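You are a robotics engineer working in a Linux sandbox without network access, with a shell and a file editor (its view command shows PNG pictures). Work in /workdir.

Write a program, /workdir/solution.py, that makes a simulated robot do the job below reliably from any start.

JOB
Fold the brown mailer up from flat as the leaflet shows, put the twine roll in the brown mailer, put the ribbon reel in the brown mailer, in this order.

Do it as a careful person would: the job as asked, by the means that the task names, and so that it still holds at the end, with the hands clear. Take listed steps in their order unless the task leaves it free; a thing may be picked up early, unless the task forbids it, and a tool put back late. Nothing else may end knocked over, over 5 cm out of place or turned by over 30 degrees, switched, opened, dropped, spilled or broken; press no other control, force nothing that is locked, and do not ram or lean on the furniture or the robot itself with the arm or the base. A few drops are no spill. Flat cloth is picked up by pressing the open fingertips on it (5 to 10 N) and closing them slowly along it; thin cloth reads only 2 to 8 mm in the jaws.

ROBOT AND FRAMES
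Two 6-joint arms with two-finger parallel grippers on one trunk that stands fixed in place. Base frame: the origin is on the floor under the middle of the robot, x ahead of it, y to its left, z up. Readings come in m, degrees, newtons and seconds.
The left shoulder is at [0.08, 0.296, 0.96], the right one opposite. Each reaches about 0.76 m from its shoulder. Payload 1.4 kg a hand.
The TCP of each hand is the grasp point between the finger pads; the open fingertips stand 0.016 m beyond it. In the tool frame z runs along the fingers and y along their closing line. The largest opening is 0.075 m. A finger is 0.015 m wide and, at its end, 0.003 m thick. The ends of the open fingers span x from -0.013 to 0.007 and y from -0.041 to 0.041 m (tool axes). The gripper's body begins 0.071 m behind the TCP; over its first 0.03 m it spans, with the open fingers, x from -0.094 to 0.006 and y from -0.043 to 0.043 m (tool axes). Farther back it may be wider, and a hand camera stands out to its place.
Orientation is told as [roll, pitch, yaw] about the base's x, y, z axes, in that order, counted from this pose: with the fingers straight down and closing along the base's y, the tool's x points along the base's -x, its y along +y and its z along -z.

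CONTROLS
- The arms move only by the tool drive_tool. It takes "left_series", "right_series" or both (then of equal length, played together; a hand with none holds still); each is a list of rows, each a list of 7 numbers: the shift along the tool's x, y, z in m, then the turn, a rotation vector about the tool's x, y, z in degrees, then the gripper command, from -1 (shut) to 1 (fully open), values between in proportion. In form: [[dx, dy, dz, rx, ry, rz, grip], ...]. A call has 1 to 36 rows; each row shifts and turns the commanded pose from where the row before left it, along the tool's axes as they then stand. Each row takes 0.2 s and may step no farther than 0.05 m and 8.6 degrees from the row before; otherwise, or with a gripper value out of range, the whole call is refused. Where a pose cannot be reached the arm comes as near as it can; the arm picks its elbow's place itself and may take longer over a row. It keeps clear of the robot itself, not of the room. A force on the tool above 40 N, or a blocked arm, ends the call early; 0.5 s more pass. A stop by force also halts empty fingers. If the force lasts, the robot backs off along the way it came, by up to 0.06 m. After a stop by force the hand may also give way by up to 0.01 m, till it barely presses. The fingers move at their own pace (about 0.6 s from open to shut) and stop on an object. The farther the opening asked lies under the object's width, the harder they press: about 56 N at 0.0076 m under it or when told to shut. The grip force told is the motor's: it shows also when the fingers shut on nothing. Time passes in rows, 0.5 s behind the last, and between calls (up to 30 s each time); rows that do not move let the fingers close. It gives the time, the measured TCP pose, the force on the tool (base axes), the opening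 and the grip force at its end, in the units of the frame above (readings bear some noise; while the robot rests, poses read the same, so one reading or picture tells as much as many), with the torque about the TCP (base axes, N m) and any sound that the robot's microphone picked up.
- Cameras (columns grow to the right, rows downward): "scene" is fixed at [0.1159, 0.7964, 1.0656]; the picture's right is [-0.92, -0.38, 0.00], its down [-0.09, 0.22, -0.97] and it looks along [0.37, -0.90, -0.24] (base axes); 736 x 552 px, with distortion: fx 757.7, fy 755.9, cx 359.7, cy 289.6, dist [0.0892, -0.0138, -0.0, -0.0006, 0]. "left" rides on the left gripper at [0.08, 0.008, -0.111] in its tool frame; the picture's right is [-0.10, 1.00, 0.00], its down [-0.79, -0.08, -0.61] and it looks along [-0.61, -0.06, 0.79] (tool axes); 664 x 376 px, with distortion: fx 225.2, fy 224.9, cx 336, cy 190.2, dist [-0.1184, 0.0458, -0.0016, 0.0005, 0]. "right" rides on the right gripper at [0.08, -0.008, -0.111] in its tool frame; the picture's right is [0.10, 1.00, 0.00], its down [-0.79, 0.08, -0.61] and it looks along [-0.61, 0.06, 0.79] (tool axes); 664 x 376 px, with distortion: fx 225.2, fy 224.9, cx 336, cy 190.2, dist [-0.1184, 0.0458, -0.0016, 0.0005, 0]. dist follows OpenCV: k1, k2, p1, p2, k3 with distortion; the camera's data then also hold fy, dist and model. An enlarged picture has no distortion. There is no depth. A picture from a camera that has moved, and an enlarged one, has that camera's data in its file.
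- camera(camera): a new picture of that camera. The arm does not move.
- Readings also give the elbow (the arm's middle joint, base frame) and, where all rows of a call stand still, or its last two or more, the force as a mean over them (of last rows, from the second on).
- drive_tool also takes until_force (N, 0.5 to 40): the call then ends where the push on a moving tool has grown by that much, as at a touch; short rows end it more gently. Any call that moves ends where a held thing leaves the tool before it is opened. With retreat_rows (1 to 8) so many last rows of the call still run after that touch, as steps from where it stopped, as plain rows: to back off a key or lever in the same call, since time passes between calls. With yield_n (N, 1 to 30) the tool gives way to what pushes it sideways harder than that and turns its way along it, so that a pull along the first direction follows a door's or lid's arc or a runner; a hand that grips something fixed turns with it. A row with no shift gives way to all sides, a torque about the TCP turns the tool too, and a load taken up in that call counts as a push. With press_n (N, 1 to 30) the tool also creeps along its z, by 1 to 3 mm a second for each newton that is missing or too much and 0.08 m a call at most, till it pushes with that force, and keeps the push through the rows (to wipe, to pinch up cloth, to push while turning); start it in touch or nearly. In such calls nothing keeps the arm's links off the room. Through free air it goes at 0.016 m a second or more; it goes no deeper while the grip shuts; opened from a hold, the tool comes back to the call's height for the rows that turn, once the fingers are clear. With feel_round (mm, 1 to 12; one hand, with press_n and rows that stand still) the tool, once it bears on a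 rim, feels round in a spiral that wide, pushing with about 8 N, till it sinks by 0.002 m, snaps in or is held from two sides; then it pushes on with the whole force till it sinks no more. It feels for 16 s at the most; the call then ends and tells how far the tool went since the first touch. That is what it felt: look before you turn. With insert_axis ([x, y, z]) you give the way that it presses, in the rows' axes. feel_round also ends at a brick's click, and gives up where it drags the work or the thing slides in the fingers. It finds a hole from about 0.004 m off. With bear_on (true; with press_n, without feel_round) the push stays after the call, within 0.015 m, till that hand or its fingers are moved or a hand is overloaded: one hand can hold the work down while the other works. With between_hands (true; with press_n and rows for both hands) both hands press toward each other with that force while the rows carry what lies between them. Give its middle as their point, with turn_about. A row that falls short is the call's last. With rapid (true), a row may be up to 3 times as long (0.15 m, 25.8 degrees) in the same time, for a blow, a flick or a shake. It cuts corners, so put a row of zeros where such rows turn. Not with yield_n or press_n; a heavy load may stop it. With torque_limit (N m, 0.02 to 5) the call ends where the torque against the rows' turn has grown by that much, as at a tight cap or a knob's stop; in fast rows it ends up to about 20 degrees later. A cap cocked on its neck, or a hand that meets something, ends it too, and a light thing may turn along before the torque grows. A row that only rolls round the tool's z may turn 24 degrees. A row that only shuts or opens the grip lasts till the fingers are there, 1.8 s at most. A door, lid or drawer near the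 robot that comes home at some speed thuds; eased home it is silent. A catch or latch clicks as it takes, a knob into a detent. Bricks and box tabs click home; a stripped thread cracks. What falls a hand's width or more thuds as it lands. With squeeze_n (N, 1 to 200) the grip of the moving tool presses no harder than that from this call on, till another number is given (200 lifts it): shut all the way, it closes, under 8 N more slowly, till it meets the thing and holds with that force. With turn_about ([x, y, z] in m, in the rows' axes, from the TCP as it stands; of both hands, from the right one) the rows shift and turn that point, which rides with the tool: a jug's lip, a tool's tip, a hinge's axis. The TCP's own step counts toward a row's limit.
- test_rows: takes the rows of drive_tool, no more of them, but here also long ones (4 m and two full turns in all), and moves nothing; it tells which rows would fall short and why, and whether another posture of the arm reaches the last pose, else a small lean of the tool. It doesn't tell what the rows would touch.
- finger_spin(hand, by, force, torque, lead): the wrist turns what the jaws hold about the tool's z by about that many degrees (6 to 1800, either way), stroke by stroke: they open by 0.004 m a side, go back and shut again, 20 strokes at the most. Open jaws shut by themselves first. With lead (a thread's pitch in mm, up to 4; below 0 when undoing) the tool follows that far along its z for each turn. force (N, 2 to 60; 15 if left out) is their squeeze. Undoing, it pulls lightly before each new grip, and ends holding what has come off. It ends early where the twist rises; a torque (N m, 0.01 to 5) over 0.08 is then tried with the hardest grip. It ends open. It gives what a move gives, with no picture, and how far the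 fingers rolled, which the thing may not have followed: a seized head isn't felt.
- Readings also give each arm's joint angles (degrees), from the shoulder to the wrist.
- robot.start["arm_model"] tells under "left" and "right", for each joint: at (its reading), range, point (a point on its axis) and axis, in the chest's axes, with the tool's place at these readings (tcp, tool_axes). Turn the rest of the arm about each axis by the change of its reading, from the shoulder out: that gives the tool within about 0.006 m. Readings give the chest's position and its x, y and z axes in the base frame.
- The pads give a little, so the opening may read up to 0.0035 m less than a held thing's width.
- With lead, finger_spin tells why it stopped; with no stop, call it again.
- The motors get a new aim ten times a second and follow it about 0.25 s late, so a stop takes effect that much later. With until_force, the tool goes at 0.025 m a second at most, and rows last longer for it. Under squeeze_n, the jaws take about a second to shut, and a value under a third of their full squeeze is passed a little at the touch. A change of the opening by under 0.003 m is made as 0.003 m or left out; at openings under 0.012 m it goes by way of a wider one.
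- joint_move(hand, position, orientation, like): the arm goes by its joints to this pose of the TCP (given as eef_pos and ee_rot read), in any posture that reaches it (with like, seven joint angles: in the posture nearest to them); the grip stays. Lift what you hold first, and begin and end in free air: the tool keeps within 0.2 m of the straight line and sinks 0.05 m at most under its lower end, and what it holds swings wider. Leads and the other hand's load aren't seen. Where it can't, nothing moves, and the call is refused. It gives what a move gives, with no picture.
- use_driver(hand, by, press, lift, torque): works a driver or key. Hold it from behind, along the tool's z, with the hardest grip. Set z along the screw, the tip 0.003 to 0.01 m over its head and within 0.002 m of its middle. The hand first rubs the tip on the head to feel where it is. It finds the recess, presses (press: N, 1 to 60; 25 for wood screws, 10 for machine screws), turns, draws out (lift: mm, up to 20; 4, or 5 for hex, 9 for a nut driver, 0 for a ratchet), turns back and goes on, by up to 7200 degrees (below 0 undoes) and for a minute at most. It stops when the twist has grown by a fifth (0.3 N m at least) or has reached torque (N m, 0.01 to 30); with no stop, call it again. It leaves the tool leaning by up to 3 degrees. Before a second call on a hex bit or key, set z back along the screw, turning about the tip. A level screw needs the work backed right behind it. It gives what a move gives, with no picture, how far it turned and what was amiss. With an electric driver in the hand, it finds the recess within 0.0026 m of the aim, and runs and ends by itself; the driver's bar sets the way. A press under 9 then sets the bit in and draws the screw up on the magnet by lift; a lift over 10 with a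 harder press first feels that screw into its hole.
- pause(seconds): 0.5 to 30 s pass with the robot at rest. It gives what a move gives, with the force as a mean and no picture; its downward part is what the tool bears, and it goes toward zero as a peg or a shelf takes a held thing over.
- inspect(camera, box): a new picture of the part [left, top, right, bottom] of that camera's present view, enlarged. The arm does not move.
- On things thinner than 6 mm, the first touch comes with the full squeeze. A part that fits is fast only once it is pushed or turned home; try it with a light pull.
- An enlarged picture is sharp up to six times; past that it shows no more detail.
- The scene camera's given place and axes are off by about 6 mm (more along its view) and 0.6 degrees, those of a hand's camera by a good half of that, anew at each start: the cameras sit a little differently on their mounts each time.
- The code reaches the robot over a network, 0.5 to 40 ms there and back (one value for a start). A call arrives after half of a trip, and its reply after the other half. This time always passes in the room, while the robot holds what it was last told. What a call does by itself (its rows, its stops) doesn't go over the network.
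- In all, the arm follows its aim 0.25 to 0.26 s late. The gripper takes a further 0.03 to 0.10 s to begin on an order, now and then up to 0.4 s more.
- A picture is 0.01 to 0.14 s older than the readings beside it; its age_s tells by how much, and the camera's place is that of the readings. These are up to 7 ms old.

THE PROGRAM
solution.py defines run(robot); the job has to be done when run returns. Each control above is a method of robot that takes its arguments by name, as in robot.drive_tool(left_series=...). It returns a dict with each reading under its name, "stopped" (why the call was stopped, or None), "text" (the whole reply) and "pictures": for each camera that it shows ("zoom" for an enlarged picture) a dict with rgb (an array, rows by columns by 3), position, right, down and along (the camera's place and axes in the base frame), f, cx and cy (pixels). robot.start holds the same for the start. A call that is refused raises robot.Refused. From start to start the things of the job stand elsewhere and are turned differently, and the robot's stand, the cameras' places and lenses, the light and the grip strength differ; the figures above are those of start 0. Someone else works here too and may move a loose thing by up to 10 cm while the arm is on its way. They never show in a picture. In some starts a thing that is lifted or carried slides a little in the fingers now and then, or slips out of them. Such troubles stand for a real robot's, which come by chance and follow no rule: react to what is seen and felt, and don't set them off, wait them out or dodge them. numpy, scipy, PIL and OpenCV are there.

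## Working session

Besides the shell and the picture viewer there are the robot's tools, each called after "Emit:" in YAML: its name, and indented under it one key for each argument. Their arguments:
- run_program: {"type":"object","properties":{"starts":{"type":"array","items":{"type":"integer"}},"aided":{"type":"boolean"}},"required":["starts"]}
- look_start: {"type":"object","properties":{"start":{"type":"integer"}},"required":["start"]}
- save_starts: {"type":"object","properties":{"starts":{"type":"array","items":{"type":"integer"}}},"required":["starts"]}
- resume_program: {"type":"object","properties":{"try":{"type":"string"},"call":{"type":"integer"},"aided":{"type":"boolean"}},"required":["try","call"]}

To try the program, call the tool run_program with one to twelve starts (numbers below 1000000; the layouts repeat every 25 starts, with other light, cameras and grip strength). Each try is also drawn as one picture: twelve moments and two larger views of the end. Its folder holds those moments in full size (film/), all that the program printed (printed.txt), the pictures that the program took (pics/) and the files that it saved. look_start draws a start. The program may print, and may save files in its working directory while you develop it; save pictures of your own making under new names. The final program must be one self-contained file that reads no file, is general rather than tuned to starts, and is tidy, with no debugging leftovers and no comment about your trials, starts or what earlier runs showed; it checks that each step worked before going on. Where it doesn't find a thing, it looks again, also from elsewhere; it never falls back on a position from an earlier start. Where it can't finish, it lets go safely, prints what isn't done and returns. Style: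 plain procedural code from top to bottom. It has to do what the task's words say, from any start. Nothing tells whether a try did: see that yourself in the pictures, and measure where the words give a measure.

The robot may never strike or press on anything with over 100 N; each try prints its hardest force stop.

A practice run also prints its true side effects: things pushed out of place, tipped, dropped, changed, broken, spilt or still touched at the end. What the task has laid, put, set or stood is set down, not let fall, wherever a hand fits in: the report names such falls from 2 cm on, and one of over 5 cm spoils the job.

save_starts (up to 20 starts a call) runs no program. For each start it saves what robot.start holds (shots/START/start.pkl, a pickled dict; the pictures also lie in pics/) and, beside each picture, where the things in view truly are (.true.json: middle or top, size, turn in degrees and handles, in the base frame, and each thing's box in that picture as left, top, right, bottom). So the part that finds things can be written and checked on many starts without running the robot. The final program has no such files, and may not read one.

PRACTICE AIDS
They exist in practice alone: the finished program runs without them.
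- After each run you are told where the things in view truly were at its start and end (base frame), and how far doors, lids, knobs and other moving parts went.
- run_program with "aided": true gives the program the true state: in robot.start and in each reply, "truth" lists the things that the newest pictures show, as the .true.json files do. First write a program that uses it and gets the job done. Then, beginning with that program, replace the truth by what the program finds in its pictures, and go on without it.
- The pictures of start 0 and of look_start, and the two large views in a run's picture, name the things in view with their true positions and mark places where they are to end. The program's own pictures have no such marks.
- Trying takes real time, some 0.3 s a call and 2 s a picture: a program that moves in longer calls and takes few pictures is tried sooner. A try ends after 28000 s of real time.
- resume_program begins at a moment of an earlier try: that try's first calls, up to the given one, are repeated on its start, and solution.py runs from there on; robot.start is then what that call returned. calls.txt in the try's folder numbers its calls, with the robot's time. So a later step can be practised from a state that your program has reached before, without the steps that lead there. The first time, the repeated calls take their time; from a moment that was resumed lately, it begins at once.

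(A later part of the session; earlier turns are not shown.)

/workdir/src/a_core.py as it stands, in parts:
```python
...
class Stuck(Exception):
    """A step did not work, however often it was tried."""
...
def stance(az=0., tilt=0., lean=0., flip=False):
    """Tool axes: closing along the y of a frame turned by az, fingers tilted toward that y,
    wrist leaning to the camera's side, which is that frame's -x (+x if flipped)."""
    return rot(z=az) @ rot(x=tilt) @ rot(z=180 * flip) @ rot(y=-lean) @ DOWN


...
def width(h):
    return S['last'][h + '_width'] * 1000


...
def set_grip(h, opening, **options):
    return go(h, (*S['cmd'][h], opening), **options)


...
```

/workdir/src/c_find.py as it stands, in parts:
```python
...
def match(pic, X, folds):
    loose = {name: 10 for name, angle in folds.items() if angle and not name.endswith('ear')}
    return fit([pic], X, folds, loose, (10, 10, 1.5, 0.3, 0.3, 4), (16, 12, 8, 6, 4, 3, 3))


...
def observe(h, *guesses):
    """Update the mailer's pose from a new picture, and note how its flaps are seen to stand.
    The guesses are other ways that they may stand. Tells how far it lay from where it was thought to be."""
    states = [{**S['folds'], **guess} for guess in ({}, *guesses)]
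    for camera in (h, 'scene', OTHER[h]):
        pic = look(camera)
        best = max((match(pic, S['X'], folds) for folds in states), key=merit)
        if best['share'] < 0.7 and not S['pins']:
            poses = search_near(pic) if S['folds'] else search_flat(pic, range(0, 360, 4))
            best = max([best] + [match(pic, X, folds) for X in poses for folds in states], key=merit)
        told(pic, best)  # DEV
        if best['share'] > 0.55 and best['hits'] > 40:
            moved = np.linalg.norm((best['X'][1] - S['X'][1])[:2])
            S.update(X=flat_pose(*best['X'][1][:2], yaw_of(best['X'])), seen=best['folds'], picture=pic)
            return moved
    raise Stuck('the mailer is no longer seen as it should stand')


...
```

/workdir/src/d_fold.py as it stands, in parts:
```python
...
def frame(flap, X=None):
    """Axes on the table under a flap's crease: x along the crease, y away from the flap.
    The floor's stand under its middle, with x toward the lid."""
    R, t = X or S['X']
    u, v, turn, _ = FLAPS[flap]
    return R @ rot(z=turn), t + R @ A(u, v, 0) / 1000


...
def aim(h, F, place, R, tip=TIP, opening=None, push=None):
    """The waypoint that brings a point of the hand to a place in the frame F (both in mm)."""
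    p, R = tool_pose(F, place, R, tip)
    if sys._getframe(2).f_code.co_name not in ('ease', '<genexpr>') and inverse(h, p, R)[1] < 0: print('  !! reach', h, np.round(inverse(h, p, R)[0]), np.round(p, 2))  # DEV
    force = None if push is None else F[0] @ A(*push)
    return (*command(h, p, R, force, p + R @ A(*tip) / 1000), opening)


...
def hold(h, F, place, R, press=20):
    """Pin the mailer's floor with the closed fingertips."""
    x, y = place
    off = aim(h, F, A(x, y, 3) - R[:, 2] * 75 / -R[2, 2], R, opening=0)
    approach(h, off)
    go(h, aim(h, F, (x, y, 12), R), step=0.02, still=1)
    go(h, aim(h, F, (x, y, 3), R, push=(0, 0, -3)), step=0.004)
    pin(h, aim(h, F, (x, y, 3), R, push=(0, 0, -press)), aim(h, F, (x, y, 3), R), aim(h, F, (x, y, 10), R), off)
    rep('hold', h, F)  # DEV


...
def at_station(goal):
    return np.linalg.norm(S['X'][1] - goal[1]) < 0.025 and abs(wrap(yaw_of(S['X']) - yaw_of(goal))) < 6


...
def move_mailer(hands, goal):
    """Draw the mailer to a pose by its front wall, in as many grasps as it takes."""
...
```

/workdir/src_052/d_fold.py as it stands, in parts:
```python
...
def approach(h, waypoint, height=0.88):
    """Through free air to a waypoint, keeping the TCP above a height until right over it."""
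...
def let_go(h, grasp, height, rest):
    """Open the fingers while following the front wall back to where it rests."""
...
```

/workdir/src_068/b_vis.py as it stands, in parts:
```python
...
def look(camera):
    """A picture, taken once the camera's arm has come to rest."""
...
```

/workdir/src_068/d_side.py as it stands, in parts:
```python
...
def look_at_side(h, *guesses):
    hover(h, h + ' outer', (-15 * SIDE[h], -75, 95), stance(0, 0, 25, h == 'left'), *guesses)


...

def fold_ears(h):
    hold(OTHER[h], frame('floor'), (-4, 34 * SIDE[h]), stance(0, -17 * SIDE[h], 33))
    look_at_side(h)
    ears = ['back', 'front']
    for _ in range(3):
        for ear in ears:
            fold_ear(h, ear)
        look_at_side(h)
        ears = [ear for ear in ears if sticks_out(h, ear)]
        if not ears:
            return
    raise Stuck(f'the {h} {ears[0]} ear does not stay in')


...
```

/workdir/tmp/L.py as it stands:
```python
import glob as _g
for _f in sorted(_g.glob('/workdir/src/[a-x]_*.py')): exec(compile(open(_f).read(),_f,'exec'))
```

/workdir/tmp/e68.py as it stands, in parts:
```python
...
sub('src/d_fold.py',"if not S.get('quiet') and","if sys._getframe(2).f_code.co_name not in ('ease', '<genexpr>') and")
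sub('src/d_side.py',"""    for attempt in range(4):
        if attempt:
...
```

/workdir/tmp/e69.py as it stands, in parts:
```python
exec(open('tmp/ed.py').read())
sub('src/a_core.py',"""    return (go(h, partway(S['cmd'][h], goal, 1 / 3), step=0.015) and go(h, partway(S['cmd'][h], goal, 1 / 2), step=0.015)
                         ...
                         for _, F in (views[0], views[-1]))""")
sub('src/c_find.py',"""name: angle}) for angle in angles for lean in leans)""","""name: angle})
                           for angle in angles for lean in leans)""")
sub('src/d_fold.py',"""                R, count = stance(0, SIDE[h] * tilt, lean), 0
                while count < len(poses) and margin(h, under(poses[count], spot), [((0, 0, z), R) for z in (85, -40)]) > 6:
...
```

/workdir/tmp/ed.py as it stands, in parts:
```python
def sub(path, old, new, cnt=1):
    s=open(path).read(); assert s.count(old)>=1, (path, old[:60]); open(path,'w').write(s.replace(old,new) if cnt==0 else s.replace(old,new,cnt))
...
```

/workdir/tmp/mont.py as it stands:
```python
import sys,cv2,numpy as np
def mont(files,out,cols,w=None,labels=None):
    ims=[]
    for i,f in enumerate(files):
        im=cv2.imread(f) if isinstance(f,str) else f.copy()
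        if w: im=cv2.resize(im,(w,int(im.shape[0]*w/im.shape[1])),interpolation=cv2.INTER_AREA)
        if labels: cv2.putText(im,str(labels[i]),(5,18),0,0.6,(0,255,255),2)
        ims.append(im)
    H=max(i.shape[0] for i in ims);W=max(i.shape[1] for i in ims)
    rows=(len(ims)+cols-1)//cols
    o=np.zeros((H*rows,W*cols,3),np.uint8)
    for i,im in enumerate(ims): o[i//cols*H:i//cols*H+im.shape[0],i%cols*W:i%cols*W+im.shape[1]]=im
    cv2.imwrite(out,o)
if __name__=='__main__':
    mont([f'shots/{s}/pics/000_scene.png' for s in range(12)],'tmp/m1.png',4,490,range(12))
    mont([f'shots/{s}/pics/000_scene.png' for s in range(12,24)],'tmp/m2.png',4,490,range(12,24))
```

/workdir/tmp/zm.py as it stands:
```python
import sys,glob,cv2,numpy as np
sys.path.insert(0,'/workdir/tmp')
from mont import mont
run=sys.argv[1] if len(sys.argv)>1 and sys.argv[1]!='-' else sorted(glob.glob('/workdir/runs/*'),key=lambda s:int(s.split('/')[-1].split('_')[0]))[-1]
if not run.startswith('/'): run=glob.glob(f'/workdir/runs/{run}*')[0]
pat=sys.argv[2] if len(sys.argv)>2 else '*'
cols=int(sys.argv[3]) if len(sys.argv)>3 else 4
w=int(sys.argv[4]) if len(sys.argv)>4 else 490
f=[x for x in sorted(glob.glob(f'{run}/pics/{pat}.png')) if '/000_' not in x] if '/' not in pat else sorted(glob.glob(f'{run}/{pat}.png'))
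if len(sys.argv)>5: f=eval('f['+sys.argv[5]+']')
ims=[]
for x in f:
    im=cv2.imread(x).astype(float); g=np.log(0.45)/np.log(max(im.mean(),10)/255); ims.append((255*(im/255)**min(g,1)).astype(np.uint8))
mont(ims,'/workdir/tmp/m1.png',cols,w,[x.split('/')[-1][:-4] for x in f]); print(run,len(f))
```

Emit:
resume_program:
  try: "068_start219"
  call: 429
  aided: true

```text
start 219: the program ran to its end; ended at 651 s after 11 calls; force stops 1, the hardest at 40 N; side effects: none; picture: runs/069_start219/film.png
truly, at the start (base frame, m): brown mailer middle [0.387, 0.114, 0.741], turned 49.0 degrees; twine roll middle [0.401, 0.378, 0.759], turned 59.0 degrees; brown mailer inside top [0.384, 0.116, 0.743], turned 49.0 degrees; ribbon reel middle [0.398, -0.122, 0.75], turned -21.0 degrees; brown mailer left inner wall middle [0.273, -0.017, 0.741], turned to -0.0 degrees (shut 90.0, open 0.0); brown mailer left wall top middle [0.292, 0.005, 0.741], turned to -0.0 degrees (shut 90.0, open 0.0); brown mailer left outer wall middle [0.311, 0.027, 0.741], turned to -0.0 degrees (shut 90.0, open 0.0); brown mailer left front ear middle [0.374, -0.017, 0.741], turned to -0.0 degrees (shut 90.0, open 0.0); brown mailer left back ear middle [0.259, 0.083, 0.741], turned to 0.0 degrees (shut 90.0, open 0.0); brown mailer right lid wing middle [0.333, 0.288, 0.741], turned to 0.0 degrees (shut 90.0, open 0.0); brown mailer left lid wing middle [0.207, 0.143, 0.741], turned to 0.0 degrees (shut 90.0, open 0.0); brown mailer front wall middle [0.445, 0.063, 0.741], turned to 0.0 degrees (shut 90.0, open 0.0); brown mailer back wall middle [0.328, 0.165, 0.741], turned to -0.0 degrees (shut 90.0, open 0.0); brown mailer right back ear middle [0.4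, 0.245, 0.741], turned to 0.0 degrees (shut 90.0, open 0.0); brown mailer lid middle [0.271, 0.215, 0.741], turned to -0.0 degrees (shut 90.0, open 0.0); brown mailer tuck flap middle [0.216, 0.263, 0.741], turned to -0.0 degrees (shut 90.0, open 0.0)
truly, at the end (base frame, m): brown mailer middle [0.454, 0.011, 0.741], turned -90.0 degrees; twine roll middle [0.595, 0.397, 0.759], turned 59.0 degrees; brown mailer inside top [0.458, 0.011, 0.743], turned -90.0 degrees; ribbon reel middle [0.614, -0.184, 0.75], turned -22.0 degrees; brown mailer front wall middle [0.4, 0.011, 0.768], turned to 85.3 degrees (shut 90.0, open 0.0); brown mailer left front ear middle [0.395, 0.118, 0.766], turned to -11.3 degrees (shut 90.0, open 0.0); brown mailer left outer wall middle [0.453, 0.126, 0.742], turned to 0.2 degrees (shut 90.0, open 0.0); brown mailer back wall middle [0.516, 0.012, 0.766], turned to 66.4 degrees (shut 90.0, open 0.0); brown mailer left back ear middle [0.515, 0.119, 0.765], turned to 0.4 degrees (shut 90.0, open 0.0); brown mailer left wall top middle [0.453, 0.156, 0.742], turned to 1.0 degrees (shut 90.0, open 0.0); brown mailer left inner wall middle [0.453, 0.184, 0.748], turned to 13.6 degrees (shut 90.0, open 0.0); brown mailer lid middle [0.547, 0.012, 0.836], turned to -0.2 degrees (shut 90.0, open 0.0); brown mailer left lid wing middle [0.546, 0.108, 0.836], turned to 0.4 degrees (shut 90.0, open 0.0); brown mailer right front ear middle [0.396, -0.096, 0.766], turned to -11.3 degrees (shut 90.0, open 0.0); brown mailer right outer wall middle [0.454, -0.104, 0.742], turned to 0.0 degrees (shut 90.0, open 0.0); brown mailer right back ear middle [0.516, -0.095, 0.765], turned to 0.2 degrees (shut 90.0, open 0.0)
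truly, parts that move: brown mailer left inner wall turns from 90 (shut) to 0 (open) degrees: -0 at the start, -0.1 to 37.4 on the way, 13.6 at the end; brown mailer left wall top turns from 90 (shut) to 0 (open) degrees: -0 at the start, -0.1 to 10 on the way, 1 at the end; brown mailer left outer wall turns from 90 (shut) to 0 (open) degrees: -0 at the start, -0.3 to 1 on the way, 0.2 at the end; brown mailer left front ear turns from 90 (shut) to 0 (open) degrees: -0 at the start, -24.8 to 0.3 on the way, -11.3 at the end; brown mailer left back ear turns from 90 (shut) to 0 (open) degrees: 0 at the start, 0 to 0.5 on the way, 0.4 at the end; brown mailer right lid wing turns from 90 (shut) to 0 (open) degrees: 0 at the start, -0.8 to 0.4 on the way, -0.7 at the end; brown mailer left lid wing turns from 90 (shut) to 0 (open) degrees: 0 at the start, 0 to 0.5 on the way, 0.4 at the end; brown mailer front wall turns from 90 (shut) to 0 (open) degrees: 0 at the start, 0 to 145.1 on the way, 85.3 at the end
start 645.0 [0.3878, 0.064, 0.84] [-22.9, -32.8, 13.7] 0.0387 [2.7, -3.6, -1.3] None ([0.453, 0.012, 0.742], -90.0, 0) 85.6
pic None None None None None None ([0.453, 0.012, 0.742], -90.0, 0) 85.6
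0 646.2 [0.3902, 0.0615, 0.8291] [-22.4, -32.4, 13.2] 0.0208 [0.5, -1.0, -0.8] None ([0.453, 0.012, 0.742], -90.0, 0) 85.6
1 647.0 [0.3956, 0.0567, 0.8225] [-22.7, -32.7, 13.1] 0.0074 [-3.6, 3.2, 3.5] None ([0.454, 0.011, 0.741], -90.0, 0) 86.2
2 647.7 [0.4008, 0.0545, 0.8138] [-22.6, -32.6, 13.2] 0.0 [-6.6, 5.5, 3.0] None ([0.454, 0.011, 0.741], -90.0, 0) 85.6
3 648.5 [0.406, 0.0533, 0.8053] [-22.4, -32.4, 13.2] 0.0 [-3.0, 2.7, 0.6] None ([0.454, 0.011, 0.741], -90.0, 0) 85.6
4 649.2 [0.4114, 0.0504, 0.7982] [-22.4, -32.4, 13.3] 0.0 [-4.5, 2.7, 2.5] None ([0.454, 0.011, 0.741], -90.0, 0) 85.6
5 650.0 [0.4167, 0.0483, 0.79] [-22.3, -32.4, 13.3] 0.0 [-3.0, 1.3, 1.5] None ([0.454, 0.011, 0.741], -90.0, 0) 85.6
6 650.7 [0.423, 0.0451, 0.7831] [-22.4, -32.5, 13.3] 0.0 [-7.2, 3.4, 3.6] None ([0.454, 0.011, 0.741], -90.0, 0) 85.6
7 651.5 [0.4292, 0.043, 0.7755] [-22.4, -32.5, 13.3] 0.0 [-0.8, 0.2, 2.2] None ([0.454, 0.011, 0.741], -90.0, 0) 85.3
pic None None None None None None ([0.454, 0.011, 0.741], -90.0, 0) 85.3
```

```bash
cd /workdir; cat > /tmp/e1.py <<'EOF'
exec(open('tmp/ed.py').read())
sub('src/d_fold.py', """    off = aim(h, F, A(x, y, 3) - R[:, 2] * 75 / -R[2, 2], R, opening=0)
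    approach(h, off)
    go(h, aim(h, F, (x, y, 12), R), step=0.02, still=1)
""", """    off = aim(h, F, (x, y, 80), R)
    set_grip(h, 0, squeeze_n=200)
    approach(h, off)
    rep(f'  over floor w{width(h):.0f}', h, F)  # DEV
    go(h, aim(h, F, (x, y, 12), R), step=0.02, still=1)
    rep(f'  near floor', h, F)  # DEV
""")
sub('src/c_find.py', """    for camera in (h, 'scene', OTHER[h]):
        pic = look(camera)
        best = max((match(pic, S['X'], folds) for folds in states), key=merit)
        if best['share'] < 0.7 and not S['pins']:
""", """    for attempt, camera in enumerate((h, 'scene', OTHER[h], h)):
        pic = look(camera)
        best = max((match(pic, S['X'], folds) for folds in states), key=merit)
        if best['share'] < 0.7 and (attempt == 3 or not S['pins']):
""")
sub('src/d_side.py', """def fold_ears(h):
    hold(OTHER[h], frame('floor'), (-4, 34 * SIDE[h]), stance(0, -17 * SIDE[h], 33))
    look_at_side(h)
""", """def hold_for(h):
    \"\"\"Pin the floor with the other hand, and look whether the mailer still lies under it as it should.\"\"\"
    for _ in range(3):
        before = S['X']
        hold(OTHER[h], frame('floor'), (-4, 34 * SIDE[h]), stance(0, -17 * SIDE[h], 33))
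        look_at_side(h)
        if np.linalg.norm(S['X'][1] - before[1]) < 0.02:
            return
        let_go()
        look_at_side(h)
        if not at_station(S['facing']):
            move_mailer(HANDS, S['facing'])
    raise Stuck('the mailer does not stay under the fingers')


def fold_ears(h):
    hold_for(h)
""")
EOF
python3 /tmp/e1.py; ./mk.sh; python3 tmp/fake.py "[0,19]" | tail -5
```

```text
#0 [0.504, 0.139] 169.0 [ 0.3   0.74 -0.3   0.48] t 1726 calls 1032 cpu 16 
#19 [0.387, 0.114] 49.0 [ 0.24  0.66 -0.25  0.5 ] t 1714 calls 1032 cpu 15 
```

Emit:
run_program:
  starts: [215,219]
  aided: true

```text
start 215: the program ran to its end; ended at 1233 s after 808 calls; force stops 0; side effects: none; picture: runs/070_start215/film.png
truly, at the start (base frame, m): brown mailer middle [0.435, -0.091, 0.741], turned -114.0 degrees; twine roll middle [0.579, 0.197, 0.759], turned -14.0 degrees; brown mailer inside top [0.438, -0.093, 0.743], turned -114.0 degrees; ribbon reel middle [0.467, -0.339, 0.75], turned 168.0 degrees; wooden tray middle [0.465, 0.495, 0.754], turned -90.0 degrees; brown mailer right inner wall middle [0.363, -0.249, 0.741], turned to -0.0 degrees (shut 90.0, open 0.0); brown mailer right wall top middle [0.375, -0.223, 0.741], turned to -0.0 degrees (shut 90.0, open 0.0); brown mailer right outer wall middle [0.387, -0.196, 0.741], turned to -0.0 degrees (shut 90.0, open 0.0); brown mailer right back ear middle [0.46, -0.22, 0.741], turned to 0.0 degrees (shut 90.0, open 0.0)
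truly, at the end (base frame, m): brown mailer middle [0.448, -0.026, 0.742], turned -94.0 degrees; twine roll middle [0.459, 0.008, 0.762], turned -17.0 degrees; brown mailer inside top [0.452, -0.026, 0.743], turned -94.0 degrees; ribbon reel middle [0.437, -0.051, 0.753], turned 167.0 degrees; brown mailer right lid wing middle [0.493, -0.125, 0.845], turned to 0.4 degrees (shut 90.0, open 0.0); brown mailer right wall top middle [0.442, -0.111, 0.794], turned to 93.1 degrees (shut 90.0, open 0.0); wooden tray middle [0.465, 0.495, 0.754], turned -90.0 degrees; brown mailer right outer wall middle [0.442, -0.114, 0.768], turned to 89.5 degrees (shut 90.0, open 0.0); brown mailer right inner wall middle [0.442, -0.107, 0.768], turned to 86.2 degrees (shut 90.0, open 0.0); brown mailer right back ear middle [0.471, -0.113, 0.767], turned to 89.4 degrees (shut 90.0, open 0.0); brown mailer left lid wing middle [0.508, 0.066, 0.845], turned to 0.5 degrees (shut 90.0, open 0.0); brown mailer left wall top middle [0.455, 0.059, 0.794], turned to 95.0 degrees (shut 90.0, open 0.0); brown mailer tuck flap middle [0.496, -0.029, 0.917], turned to 12.9 degrees (shut 90.0, open 0.0); brown mailer left outer wall middle [0.455, 0.063, 0.768], turned to 89.5 degrees (shut 90.0, open 0.0); brown mailer left inner wall middle [0.454, 0.056, 0.768], turned to 84.2 degrees (shut 90.0, open 0.0); brown mailer lid middle [0.501, -0.03, 0.844], turned to -0.1 degrees (shut 90.0, open 0.0)
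truly, parts that move: brown mailer right inner wall turns from 90 (shut) to 0 (open) degrees: -0 at the start, -0 to 110.4 on the way, 86.2 at the end; brown mailer right wall top turns from 90 (shut) to 0 (open) degrees: -0 at the start, -0 to 97.2 on the way, 93.1 at the end; brown mailer right outer wall turns from 90 (shut) to 0 (open) degrees: -0 at the start, -0.3 to 90.4 on the way, 89.5 at the end; brown mailer right back ear turns from 90 (shut) to 0 (open) degrees: 0 at the start, 0 to 143.3 on the way, 89.4 at the end; brown mailer left front ear turns from 90 (shut) to 0 (open) degrees: -0 at the start, -27 to 155.3 on the way, 89.4 at the end; brown mailer left inner wall turns from 90 (shut) to 0 (open) degrees: -0 at the start, -0.8 to 110.9 on the way, 84.2 at the end; brown mailer left wall top turns from 90 (shut) to 0 (open) degrees: -0 at the start, -0.2 to 99.3 on the way, 95 at the end; brown mailer left outer wall turns from 90 (shut) to 0 (open) degrees: -0 at the start, -0.3 to 90.5 on the way, 89.5 at the end
The mailer is folded, with the twine roll and the ribbon reel in it.

start 219: the program ran to its end; ended at 1154 s after 739 calls; force stops 0; side effects: none; picture: runs/070_start219/film.png
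truly, at the start (base frame, m): brown mailer middle [0.387, 0.114, 0.741], turned 49.0 degrees; twine roll middle [0.401, 0.378, 0.759], turned 59.0 degrees; brown mailer inside top [0.384, 0.116, 0.743], turned 49.0 degrees; ribbon reel middle [0.398, -0.122, 0.75], turned -21.0 degrees; brown mailer left inner wall middle [0.273, -0.017, 0.741], turned to -0.0 degrees (shut 90.0, open 0.0); brown mailer left wall top middle [0.292, 0.005, 0.741], turned to -0.0 degrees (shut 90.0, open 0.0); brown mailer left outer wall middle [0.311, 0.027, 0.741], turned to -0.0 degrees (shut 90.0, open 0.0); brown mailer left front ear middle [0.374, -0.017, 0.741], turned to -0.0 degrees (shut 90.0, open 0.0); brown mailer left back ear middle [0.259, 0.083, 0.741], turned to 0.0 degrees (shut 90.0, open 0.0); brown mailer right lid wing middle [0.333, 0.288, 0.741], turned to 0.0 degrees (shut 90.0, open 0.0); brown mailer left lid wing middle [0.207, 0.143, 0.741], turned to 0.0 degrees (shut 90.0, open 0.0); brown mailer front wall middle [0.445, 0.063, 0.741], turned to 0.0 degrees (shut 90.0, open 0.0); brown mailer back wall middle [0.328, 0.165, 0.741], turned to -0.0 degrees (shut 90.0, open 0.0); brown mailer right back ear middle [0.4, 0.245, 0.741], turned to 0.0 degrees (shut 90.0, open 0.0); brown mailer lid middle [0.271, 0.215, 0.741], turned to -0.0 degrees (shut 90.0, open 0.0); brown mailer tuck flap middle [0.216, 0.263, 0.741], turned to -0.0 degrees (shut 90.0, open 0.0)
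truly, at the end (base frame, m): brown mailer middle [0.451, 0.023, 0.742], turned -98.0 degrees; twine roll middle [0.464, 0.055, 0.762], turned 51.0 degrees; brown mailer inside top [0.455, 0.022, 0.743], turned -98.0 degrees; ribbon reel middle [0.442, -0.004, 0.753], turned -30.0 degrees; brown mailer left wall top middle [0.463, 0.107, 0.794], turned to 95.0 degrees (shut 90.0, open 0.0); brown mailer left lid wing middle [0.517, 0.11, 0.845], turned to 0.2 degrees (shut 90.0, open 0.0); brown mailer right lid wing middle [0.49, -0.08, 0.845], turned to -1.2 degrees (shut 90.0, open 0.0); brown mailer left outer wall middle [0.463, 0.11, 0.768], turned to 89.5 degrees (shut 90.0, open 0.0); brown mailer left inner wall middle [0.462, 0.103, 0.768], turned to 84.2 degrees (shut 90.0, open 0.0); brown mailer right wall top middle [0.439, -0.062, 0.794], turned to 92.9 degrees (shut 90.0, open 0.0); brown mailer right outer wall middle [0.438, -0.065, 0.768], turned to 89.5 degrees (shut 90.0, open 0.0); brown mailer right inner wall middle [0.439, -0.058, 0.768], turned to 86.3 degrees (shut 90.0, open 0.0); brown mailer tuck flap middle [0.498, 0.016, 0.916], turned to 17.2 degrees (shut 90.0, open 0.0); brown mailer right back ear middle [0.468, -0.066, 0.767], turned to 89.4 degrees (shut 90.0, open 0.0); brown mailer front wall middle [0.399, 0.03, 0.768], turned to 89.3 degrees (shut 90.0, open 0.0); wooden tray middle [0.465, 0.595, 0.754], turned -90.0 degrees
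truly, parts that move: brown mailer left inner wall turns from 90 (shut) to 0 (open) degrees: -0 at the start, -0 to 110.9 on the way, 84.2 at the end; brown mailer left wall top turns from 90 (shut) to 0 (open) degrees: -0 at the start, -0 to 99.4 on the way, 95 at the end; brown mailer left outer wall turns from 90 (shut) to 0 (open) degrees: -0 at the start, -0.2 to 90.5 on the way, 89.5 at the end; brown mailer left front ear turns from 90 (shut) to 0 (open) degrees: -0 at the start, -26.9 to 150.8 on the way, 89.4 at the end; brown mailer left back ear turns from 90 (shut) to 0 (open) degrees: 0 at the start, 0 to 153.9 on the way, 89.4 at the end; brown mailer right lid wing turns from 90 (shut) to 0 (open) degrees: 0 at the start, -1.5 to 0.3 on the way, -1.2 at the end; brown mailer left lid wing turns from 90 (shut) to 0 (open) degrees: 0 at the start, 0 to 0.4 on the way, 0.2 at the end; brown mailer front wall turns from 90 (shut) to 0 (open) degrees: 0 at the start, 0 to 145.9 on the way, 89.3 at the end
The mailer is folded, with the twine roll and the ribbon reel in it.
```

```bash
cd /workdir; sed -n '1,/MARK station/p' runs/070_start215/log.txt | cut -c1-200; grep -n -A2 -B1 'over floor' runs/070_start2*/log.txt | cut -c1-200
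```

```text
misfit [1.2 1.2 1.3 1.4] 24
found twine roll [0.47 1.   0.98 0.92] [568.09 206.87] true[580, 201, 19] tilt0
found ribbon reel [1.   0.17 1.   1.  ] [ 453.39 -315.41] true[469, -336, 10] tilt0
edges [ 0.26  0.71 -0.41  0.35] [ 0.44 -0.09  0.74] -114 [ 0.41 -0.02  0.74] [ 0.44 -0.02  0.74]
== MARK ready call 101 t 116.3
aside ribbon reel [ 0.45 -0.32] [ 0.61 -0.33] [0.057, 0.08, 0.056]
  hop 20 [ 0.61 -0.33]
sight ribbon reel 1.0 [ 468.7  -336.43] true[469, -336, 10] tilt0
  hop 20 [ 0.61 -0.33]
sight ribbon reel 1.0 [ 469.07 -338.51] true[469, -336, 10] tilt0
  low 1.0 [ 468.45 -338.09] true[469, -336, 10] tilt0
gripped ribbon reel w52.7 true[470, -338, 10] tilt0 |  |   r:[0,0,10] f[-2,0,0]
sight ribbon reel 1.0 [ 609.73 -329.92] true[607, -328, 10] tilt0
== MARK room call 122 t 143.1
slide 8 [(array([-42., -70.]), array([ 0.,  0., -1.])), (array([ 42., 100.]), array([ 0.,  0., -1.]))]
  SEE1 right [437, -88] -114 d[1,0,0] y0.3 151 1.02 
  pressed |  |   l:[-1,2,1] f[5,-3,11]
   |  |   r:[0,-1,2] f[-1,0,12]
  slid |  | M[-47,-54,-1] y-48 t0  l:[1,12,-1] f[-7,1,12]
   |  |   r:[15,5,3] f[7,-2,10]
  lifted |  | M[8,12,0] y13 t0 
  SEE2 right [403, -24] -162 d[2,-1,1] y0.3 189 1.03 
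slide 8 [(array([-30., -75.]), array([ 0.,  0., -1.])), (array([ 30., 105.]), array([ 0.,  0., -1.]))]
  SEE3 right [405, -26] -162 d[2,1,0] y0.0 200 1.01 
  pressed |  | M[-2,-1,0] y-0 t0  l:[-2,2,0] f[-2,1,12]
   |  |   r:[-1,1,2] f[-1,0,12]
  slid |  | M[-4,-6,-1] y-9 t0  l:[-6,5,0] f[-7,2,10]
   |  |   r:[12,0,2] f[8,-2,11]
  lifted |  | M[1,1,0] y4 t0 
  SEE4 right [404, -19] -170 d[2,0,0] y0.4 198 1.03 
slide 8 [(array([-16., -79.]), array([ 0.,  0., -1.])), (array([ 16., 109.]), array([ 0.,  0., -1.]))]
  SEE5 right [405, -21] -171 d[2,2,0] y0.2 190 1.04 
  pressed |  |   l:[0,2,0] f[0,0,12]
   |  |   r:[-1,1,2] f[-1,0,11]
  slid |  | M[-1,-1,0] y-1 t0  l:[-10,4,0] f[-7,1,12]
   |  |   r:[11,1,2] f[8,-1,11]
  lifted |  | M[-2,2,0] y2 t0 
  SEE6 right [404, -20] -171 d[3,0,0] y1.0 189 1.0 
slide 8 [(array([-15., -79.]), array([ 0.,  0., -1.])), (array([ 15., 109.]), array([ 0.,  0., -1.]))]
  SEE7 right [406, -21] -171 d[1,1,0] y0.7 194 1.06 
  pressed |  |   l:[-1,2,0] f[2,-1,11]
   |  |   r:[-1,0,2] f[2,0,12]
  slid |  | M[-1,0,-1] y-2 t0  l:[-7,4,0] f[-8,2,11]
   |  |   r:[9,0,2] f[8,-2,11]
  lifted |  | M[-1,3,0] y2 t0 
  SEE8 right [404, -21] -172 d[3,0,0] y0.8 192 1.04 
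slide 8 [(array([-13., -79.]), array([ 0.,  0., -1.])), (array([ 13., 109.]), array([ 0.,  0., -1.]))]
  SEE9 right [406, -22] -172 d[1,1,0] y0.6 192 1.01 
  pressed |  |   l:[-1,1,0] f[-3,2,12]
   |  |   r:[-2,0,2] f[3,1,11]
  slid |  | M[-2,-3,-1] y-3 t0  l:[-4,4,0] f[-7,1,11]
   |  |   r:[4,0,3] f[8,-1,10]
  lifted |  | M[-1,1,0] y2 t0 
  SEE10 right [404, -19] -174 d[2,0,0] y0.9 189 1.0 
slide 8 [(array([-10., -79.]), array([ 0.,  0., -1.])), (array([ 10., 109.]), array([ 0.,  0., -1.]))]
  SEE11 right [406, -21] -174 d[1,2,0] y0.6 188 1.01 
  pressed |  |   l:[0,2,0] f[-1,0,11]
   |  |   r:[-2,0,2] f[-1,-1,11]
  slid |  |   l:[-5,4,0] f[-8,0,12]
   |  |   r:[4,0,2] f[8,-1,10]
  lifted |  | M[-2,2,0] y2 t0 
  SEE12 right [404, -20] -174 d[2,0,0] y0.6 187 1.0 
== MARK station call 228 t 307.4
runs/070_start215/log.txt-73-  SEE15 left [406, -26] -174 d[3,-1,-1] y-0.1 213 1.02 F22
runs/070_start215/log.txt:74:  over floor w1 |  | M[-3,1,0] y0 t0  r:[26,66,83] f[1,1,2]
runs/070_start215/log.txt-75-  near floor |  |   r:[26,65,16] f[0,0,1]
runs/070_start215/log.txt-76-hold |  | M[-3,1,-1] y0 t0  r:[29,71,1] f[-2,-1,20]
--
runs/070_start215/log.txt-92-  SEE18 right [405, -26] -174 d[3,4,0] y0.7 146 0.93 F90/87 tuck15
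runs/070_start215/log.txt:93:  over floor w0 |  | M[-3,-4,0] y-1 t0  l:[4,54,82] f[-3,0,2]
runs/070_start215/log.txt-94-  near floor |  |   l:[4,53,14] f[0,0,2]
runs/070_start215/log.txt-95-hold | F77 | M[-3,-4,-1] y-1 t0  l:[0,62,-2] f[0,1,19]
--
runs/070_start215/log.txt-159-== MARK ajar call 493 t 731.3
runs/070_start215/log.txt:160:  over floor w0 |  | M[3,2,-1] y0 t0  l:[-1,34,83] f[0,0,2]
runs/070_start215/log.txt-161-  near floor |  |   l:[-2,34,16] f[0,-1,1]
runs/070_start215/log.txt-162-hold |  |   l:[-13,39,0] f[-2,1,22]
--
runs/070_start215/log.txt-174-unpin |  | M[-2,2,-1] y-1 t0 
runs/070_start215/log.txt:175:  over floor w0 |  |   r:[-4,-34,83] f[0,0,3]
runs/070_start215/log.txt-176-  near floor |  |   r:[-4,-34,15] f[-1,1,1]
runs/070_start215/log.txt-177-hold |  |   r:[-13,-38,2] f[-3,-3,23]
--
runs/070_start219/log.txt-45-  SEE7 right [396, 22] 6 d[-1,-2,-1] y-0.3 181 0.99 F20
runs/070_start219/log.txt:46:  over floor w0 |  | M[1,2,0] y0 t0  l:[-24,67,81] f[1,0,2]
runs/070_start219/log.txt-47-  near floor |  |   l:[-22,66,13] f[1,0,1]
runs/070_start219/log.txt-48-hold |  | M[1,2,-1] y0 t0  l:[-28,72,-1] f[-1,1,20]
--
runs/070_start219/log.txt-64-  SEE10 left [395, 24] 6 d[-2,3,-2] y-0.4 159 0.99 F89 tuck17
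runs/070_start219/log.txt:65:  over floor w0 |  | M[2,-3,0] y0 t0  r:[-2,55,83] f[6,2,1]
runs/070_start219/log.txt-66-  near floor |  |   r:[-2,54,13] f[1,-1,1]
runs/070_start219/log.txt-67-hold | F77 | M[2,-3,-1] y0 t0  r:[-1,59,-2] f[0,-1,19]
--
runs/070_start219/log.txt-117-== MARK ajar call 403 t 601.2
runs/070_start219/log.txt:118:  over floor w0 |  | M[3,-1,0] y0 t0  l:[-2,35,82] f[1,-1,2]
runs/070_start219/log.txt-119-  near floor |  |   l:[-2,32,15] f[2,-1,1]
runs/070_start219/log.txt-120-hold |  | M[3,-1,-1] y0 t0  l:[-12,35,1] f[-4,2,24]
--
runs/070_start219/log.txt-132-unpin |  |  
runs/070_start219/log.txt:133:  over floor w0 |  |   r:[-1,-34,82] f[-2,-3,4]
runs/070_start219/log.txt-134-  near floor |  |   r:[-1,-34,14] f[-1,-1,2]
runs/070_start219/log.txt-135-hold |  |   r:[-11,-39,-1] f[-3,-1,23]
```

```bash
cd /workdir; python3 tmp/zm.py 068_start215 '*' 4 470 '-20:'
```

```text
/workdir/runs/068_start215 20
```

View /workdir/tmp/m1.png

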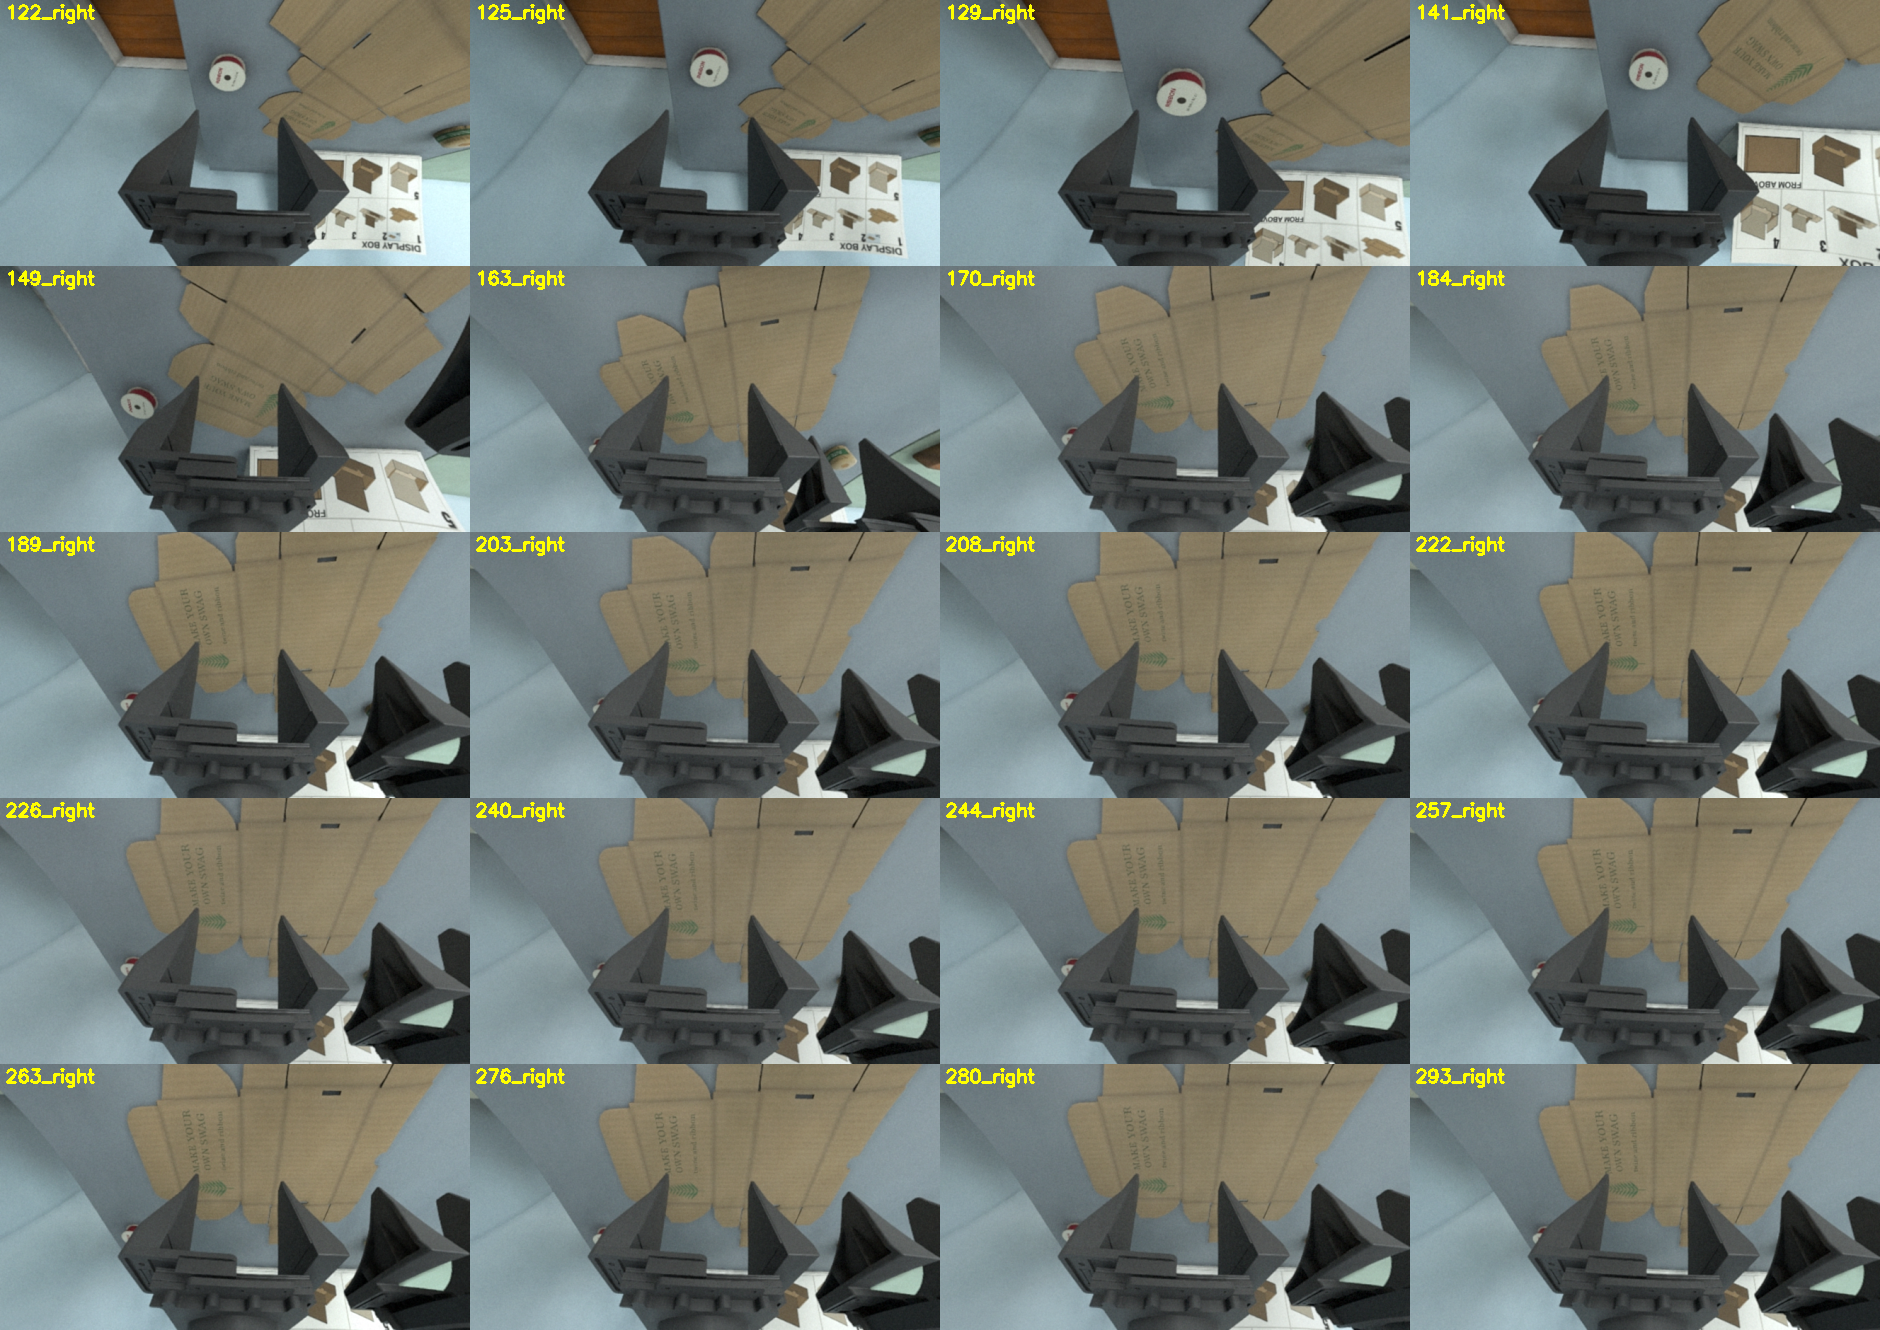

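```bash
cd /workdir; for d in runs/067_*; do echo "$d $(grep -c '^slide' $d/log.txt) $(grep -A1 '^  slid' $d/log.txt | grep -o '[lr]:\[[^]]*\]' | tr '\n' ' ')"; done; for d in runs/067_*; do echo "$d $(grep -c '^grasp' $d/log.txt) $(grep -A4 '^dragged' $d/log.txt | grep SEE | awk '{print $3,$4,$5}' | tr '\n' ';') $(grep ^edges $d/log.txt | grep -o '\[[^]]*\]$')"; done; cat tmp/fake.py | head -60
```

```text
runs/067_start106 7 l:[0,2,1] r:[1,1,1] l:[1,2,-1] r:[-7,0,1] l:[-1,-1,-1] r:[-9,-4,1] l:[-5,-1,-1] r:[-12,-3,1] l:[-2,0,-1] r:[-13,-2,1] l:[-5,-1,-1] r:[-8,-2,1] l:[-5,0,-1] r:[-8,-3,1] 
runs/067_start111 5 l:[5,6,-1] r:[0,4,1] l:[-6,3,-2] r:[-1,1,1] l:[-4,2,-1] r:[-3,-1,1] l:[-4,3,-1] r:[-1,-1,1] l:[-4,3,-1] r:[-7,-2,1] 
runs/067_start113 1 l:[3,5,0] r:[-1,6,0] 
runs/067_start121 3 l:[55,-10,9] r:[-5,-21,4] l:[-2,6,0] r:[-7,7,0] l:[6,0,0] r:[-2,-4,0] 
runs/067_start125 2 l:[1,-7,0] r:[-5,0,1] l:[0,-7,0] r:[-3,-3,0] 
runs/067_start127 4 l:[0,4,2] r:[-18,0,0] l:[3,2,1] r:[-12,-2,0] l:[3,2,1] r:[-10,-2,0] l:[1,3,1] r:[-10,-1,0] 
runs/067_start128 4 l:[2,-2,2] r:[3,-4,2] l:[-4,7,0] r:[11,6,1] l:[-5,0,0] r:[8,0,1] l:[-6,2,0] r:[5,2,1] 
runs/067_start130 2 l:[3,8,-1] r:[4,4,2] l:[-2,4,-1] r:[3,1,1] 
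runs/067_start132 5 l:[9,-3,1] r:[-3,-2,1] l:[-19,11,-2] r:[8,0,-1] l:[-22,6,-2] r:[8,0,-1] l:[-24,9,-2] r:[6,-1,-1] l:[-23,8,-2] r:[6,0,-1] 
runs/067_start139 3 l:[-5,5,2] r:[-5,-5,0] l:[-3,-1,0] r:[7,-1,-1] l:[-7,2,0] r:[4,-2,-1] 
runs/067_start147 7 l:[-10,9,1] r:[1,0,1] l:[-6,7,-1] r:[6,4,1] l:[-9,6,-1] r:[6,0,1] l:[-10,4,-1] r:[5,2,1] l:[-9,4,-1] r:[5,1,1] l:[-8,3,-1] r:[4,0,1] l:[-7,4,-1] r:[5,0,1] 
runs/067_start149 1 l:[1,-7,0] r:[-5,-6,0] 
runs/067_start106 2 [441, -31] -79;[442, -31] -79;[444, -23] -91; [ 0.44 -0.02  0.74]
runs/067_start111 2 [433, -18] -112;[433, -17] -112;[442, -17] -91; [ 0.44 -0.02  0.74]
runs/067_start113 2 [440, 27] -68;[440, 26] -67;[442, 18] -90;[443, 14] -90; [0.44 0.02 0.74]
runs/067_start121 2 [447, -21] -113;[447, -18] -114;[440, -16] -90; [ 0.44 -0.02  0.74]
runs/067_start125 2 [444, 12] -113;[445, 10] -114;[452, 21] -91; [0.45 0.02 0.74]
runs/067_start127 2 [434, -28] -80;[434, -29] -79;[438, -24] -90; [ 0.44 -0.02  0.74]
runs/067_start128 2 [455, -19] -111;[453, -18] -112;[451, -18] -90;[454, -19] -90; [ 0.45 -0.02  0.74]
runs/067_start130 2 [434, -21] -113;[437, -20] -113;[445, -19] -91;[447, -21] -91; [ 0.44 -0.02  0.74]
runs/067_start132 2 [458, -16] -111;[459, -13] -112;[462, -20] -91;[465, -21] -90; [ 0.46 -0.02  0.74]
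runs/067_start139 2 [453, 4] -111;[453, 0] -112;[450, 20] -91; [0.45 0.02 0.74]
runs/067_start147 2 [438, -20] -112;[438, -19] -111;[445, -17] -91;[446, -19] -90; [ 0.44 -0.02  0.74]
runs/067_start149 2 [443, 16] -101;[447, 14] -101;[442, 20] -90; [0.44 0.02 0.74]
import os,sys; os.environ['OFFLINE']='1'
exec(open('tmp/L.py').read())
import glob,json,time,io,contextlib
class Refused(Exception): pass
class Kin:
    Refused=Refused
    def __init__(s,start):
        s.start=start; s.r={k:v for k,v in start.items() if k!='pictures'}; s.r.update(text='',stopped=None); s.cmd={}; s.t=0; s.bad=[]; s.calls=0
    def upd(s,h,p,R):
        s.cmd[h]=p,R; q,m=inverse(h,p,R)
        if m<0: s.bad.append((h,round(m),np.round(q).tolist(),np.round(p,2).tolist(),[f.function for f in __import__('inspect').stack()[2:9] if f.function not in ('f','drive','go','drive_tool','<lambda>')][:3]))
        s.r[h+'_eef_pos']=p; s.r[h+'_ee_rot']=Rotation.from_matrix(R@DOWN).as_euler('xyz',degrees=True); s.r[h+'_joint angles']=np.insert(q,2,0)
    def out(s): s.r['time_s']=s.t; s.calls+=1; return dict(s.r)
    def drive_tool(s,**kw):
        for h in HANDS:
            rows=kw.get(h+'_series')
            if not rows: continue
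            assert len(rows)<=36
            p,R=s.cmd.get(h) or reading(h)
            for r in rows:
                assert np.linalg.norm(r[:3])<=.05 and np.linalg.norm(r[3:6])<=8.6 and -1<=r[6]<=1,r
                p=p+R@r[:3]; R=R@rot(*r[3:6])
            s.upd(h,p,R); w=(r[6]+1)*37.5; fn=stack_names()
            if w<1: w=60 if 'crack' in fn else 9 if 'close_side' in fn else 50 if {'put_in','set_aside'}&set(fn) else 2.7
            s.r[h+'_width']=w/1000; s.t+=.2*len(rows)+.5
        return s.out()
    def joint_move(s,hand,position,orientation):
        s.upd(hand,A(*position),Rotation.from_euler('xyz',orientation,degrees=True).as_matrix()@DOWN); s.t+=2; return s.out()
    def pause(s,seconds): s.t+=seconds; return s.out()
def load(f):
    pic,X,folds,D=pickle.load(open(f,'rb')); S.update(D); read_colours(pic); pic['robot']=robot_mask(pic); return prepare(pic)
real_command=command
def command(h,p,R,push=None,at=None):
    out=real_command(h,p,R,push,at); fn=[]; f=sys._getframe()
    while f: fn.append(f.f_code.co_name); f=f.f_back
    if 'bear' in fn:
        q,m=inverse(h,*out)
        if m<0: S['robot'].r.bad.append((h,round(m),np.round(q).tolist(),np.round(out[0],2).tolist(),['pushed']))
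        return p,R
    return out
def stack_names():
    fn=[]; f=sys._getframe(1)
    while f: fn.append(f.f_code.co_name); f=f.f_back
    return fn
real_survey=survey; real_prepare=prepare
def one(n,verbose=False):
    global sticks_out,seen_inside,calibrate,overview_,find_thing,survey,observe,look,prepare,spot,keep,mark,rep,tX,titem
    st,T=shot(n); m=T['brown mailer']; items={k:A(*T[k]['centre'][:2]) for k in THINGS if k in T}
    prepare=real_prepare
    if os.path.exists(f'runs/053_start{n}/items.pkl'):
        S['at']=items; real_survey([load(f'runs/053_start{n}/v{k:03d}.pkl') for k in (2,3,4,5)]); edges,leaf=S['edges'],S['leaflet']
    else:
        c=(items['twine roll'][1]+items['ribbon reel'][1])/2; b=max(.66,max(p[:,0].max() for p in footprint(flat_pose(*m['centre'][:2],m['yaw']),{}))+.02,items['twine roll'][0]+.06,items['ribbon reel'][0]+.06)
        edges=(b-.42,b,c-.375,c+.375); leaf=(GRID[...,0]>b)&(abs(GRID[...,1]-c)<.22)
    def calibrate(): S['X']=flat_pose(*m['centre'][:2],m['yaw']); return True
    def find_thing(name,pics=()): S['at'].setdefault(name,items[name]); return True
    def survey(pics): S['edges'],S['leaflet']=edges,leaf
    def observe(h,*g): K.t+=1; S['seen']=dict(S['folds']); return 0
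    sticks_out=lambda h,w:False; seen_inside=lambda p,n:True; look=lambda h:None; prepare=lambda p:p; spot=lambda pic,name,near:(1,near); keep=lambda p:None; rep=lambda *a:None; tX=lambda:None; titem=lambda n:''
    marks=[]; mark=lambda name:marks.append((name,round(K.t)))
```

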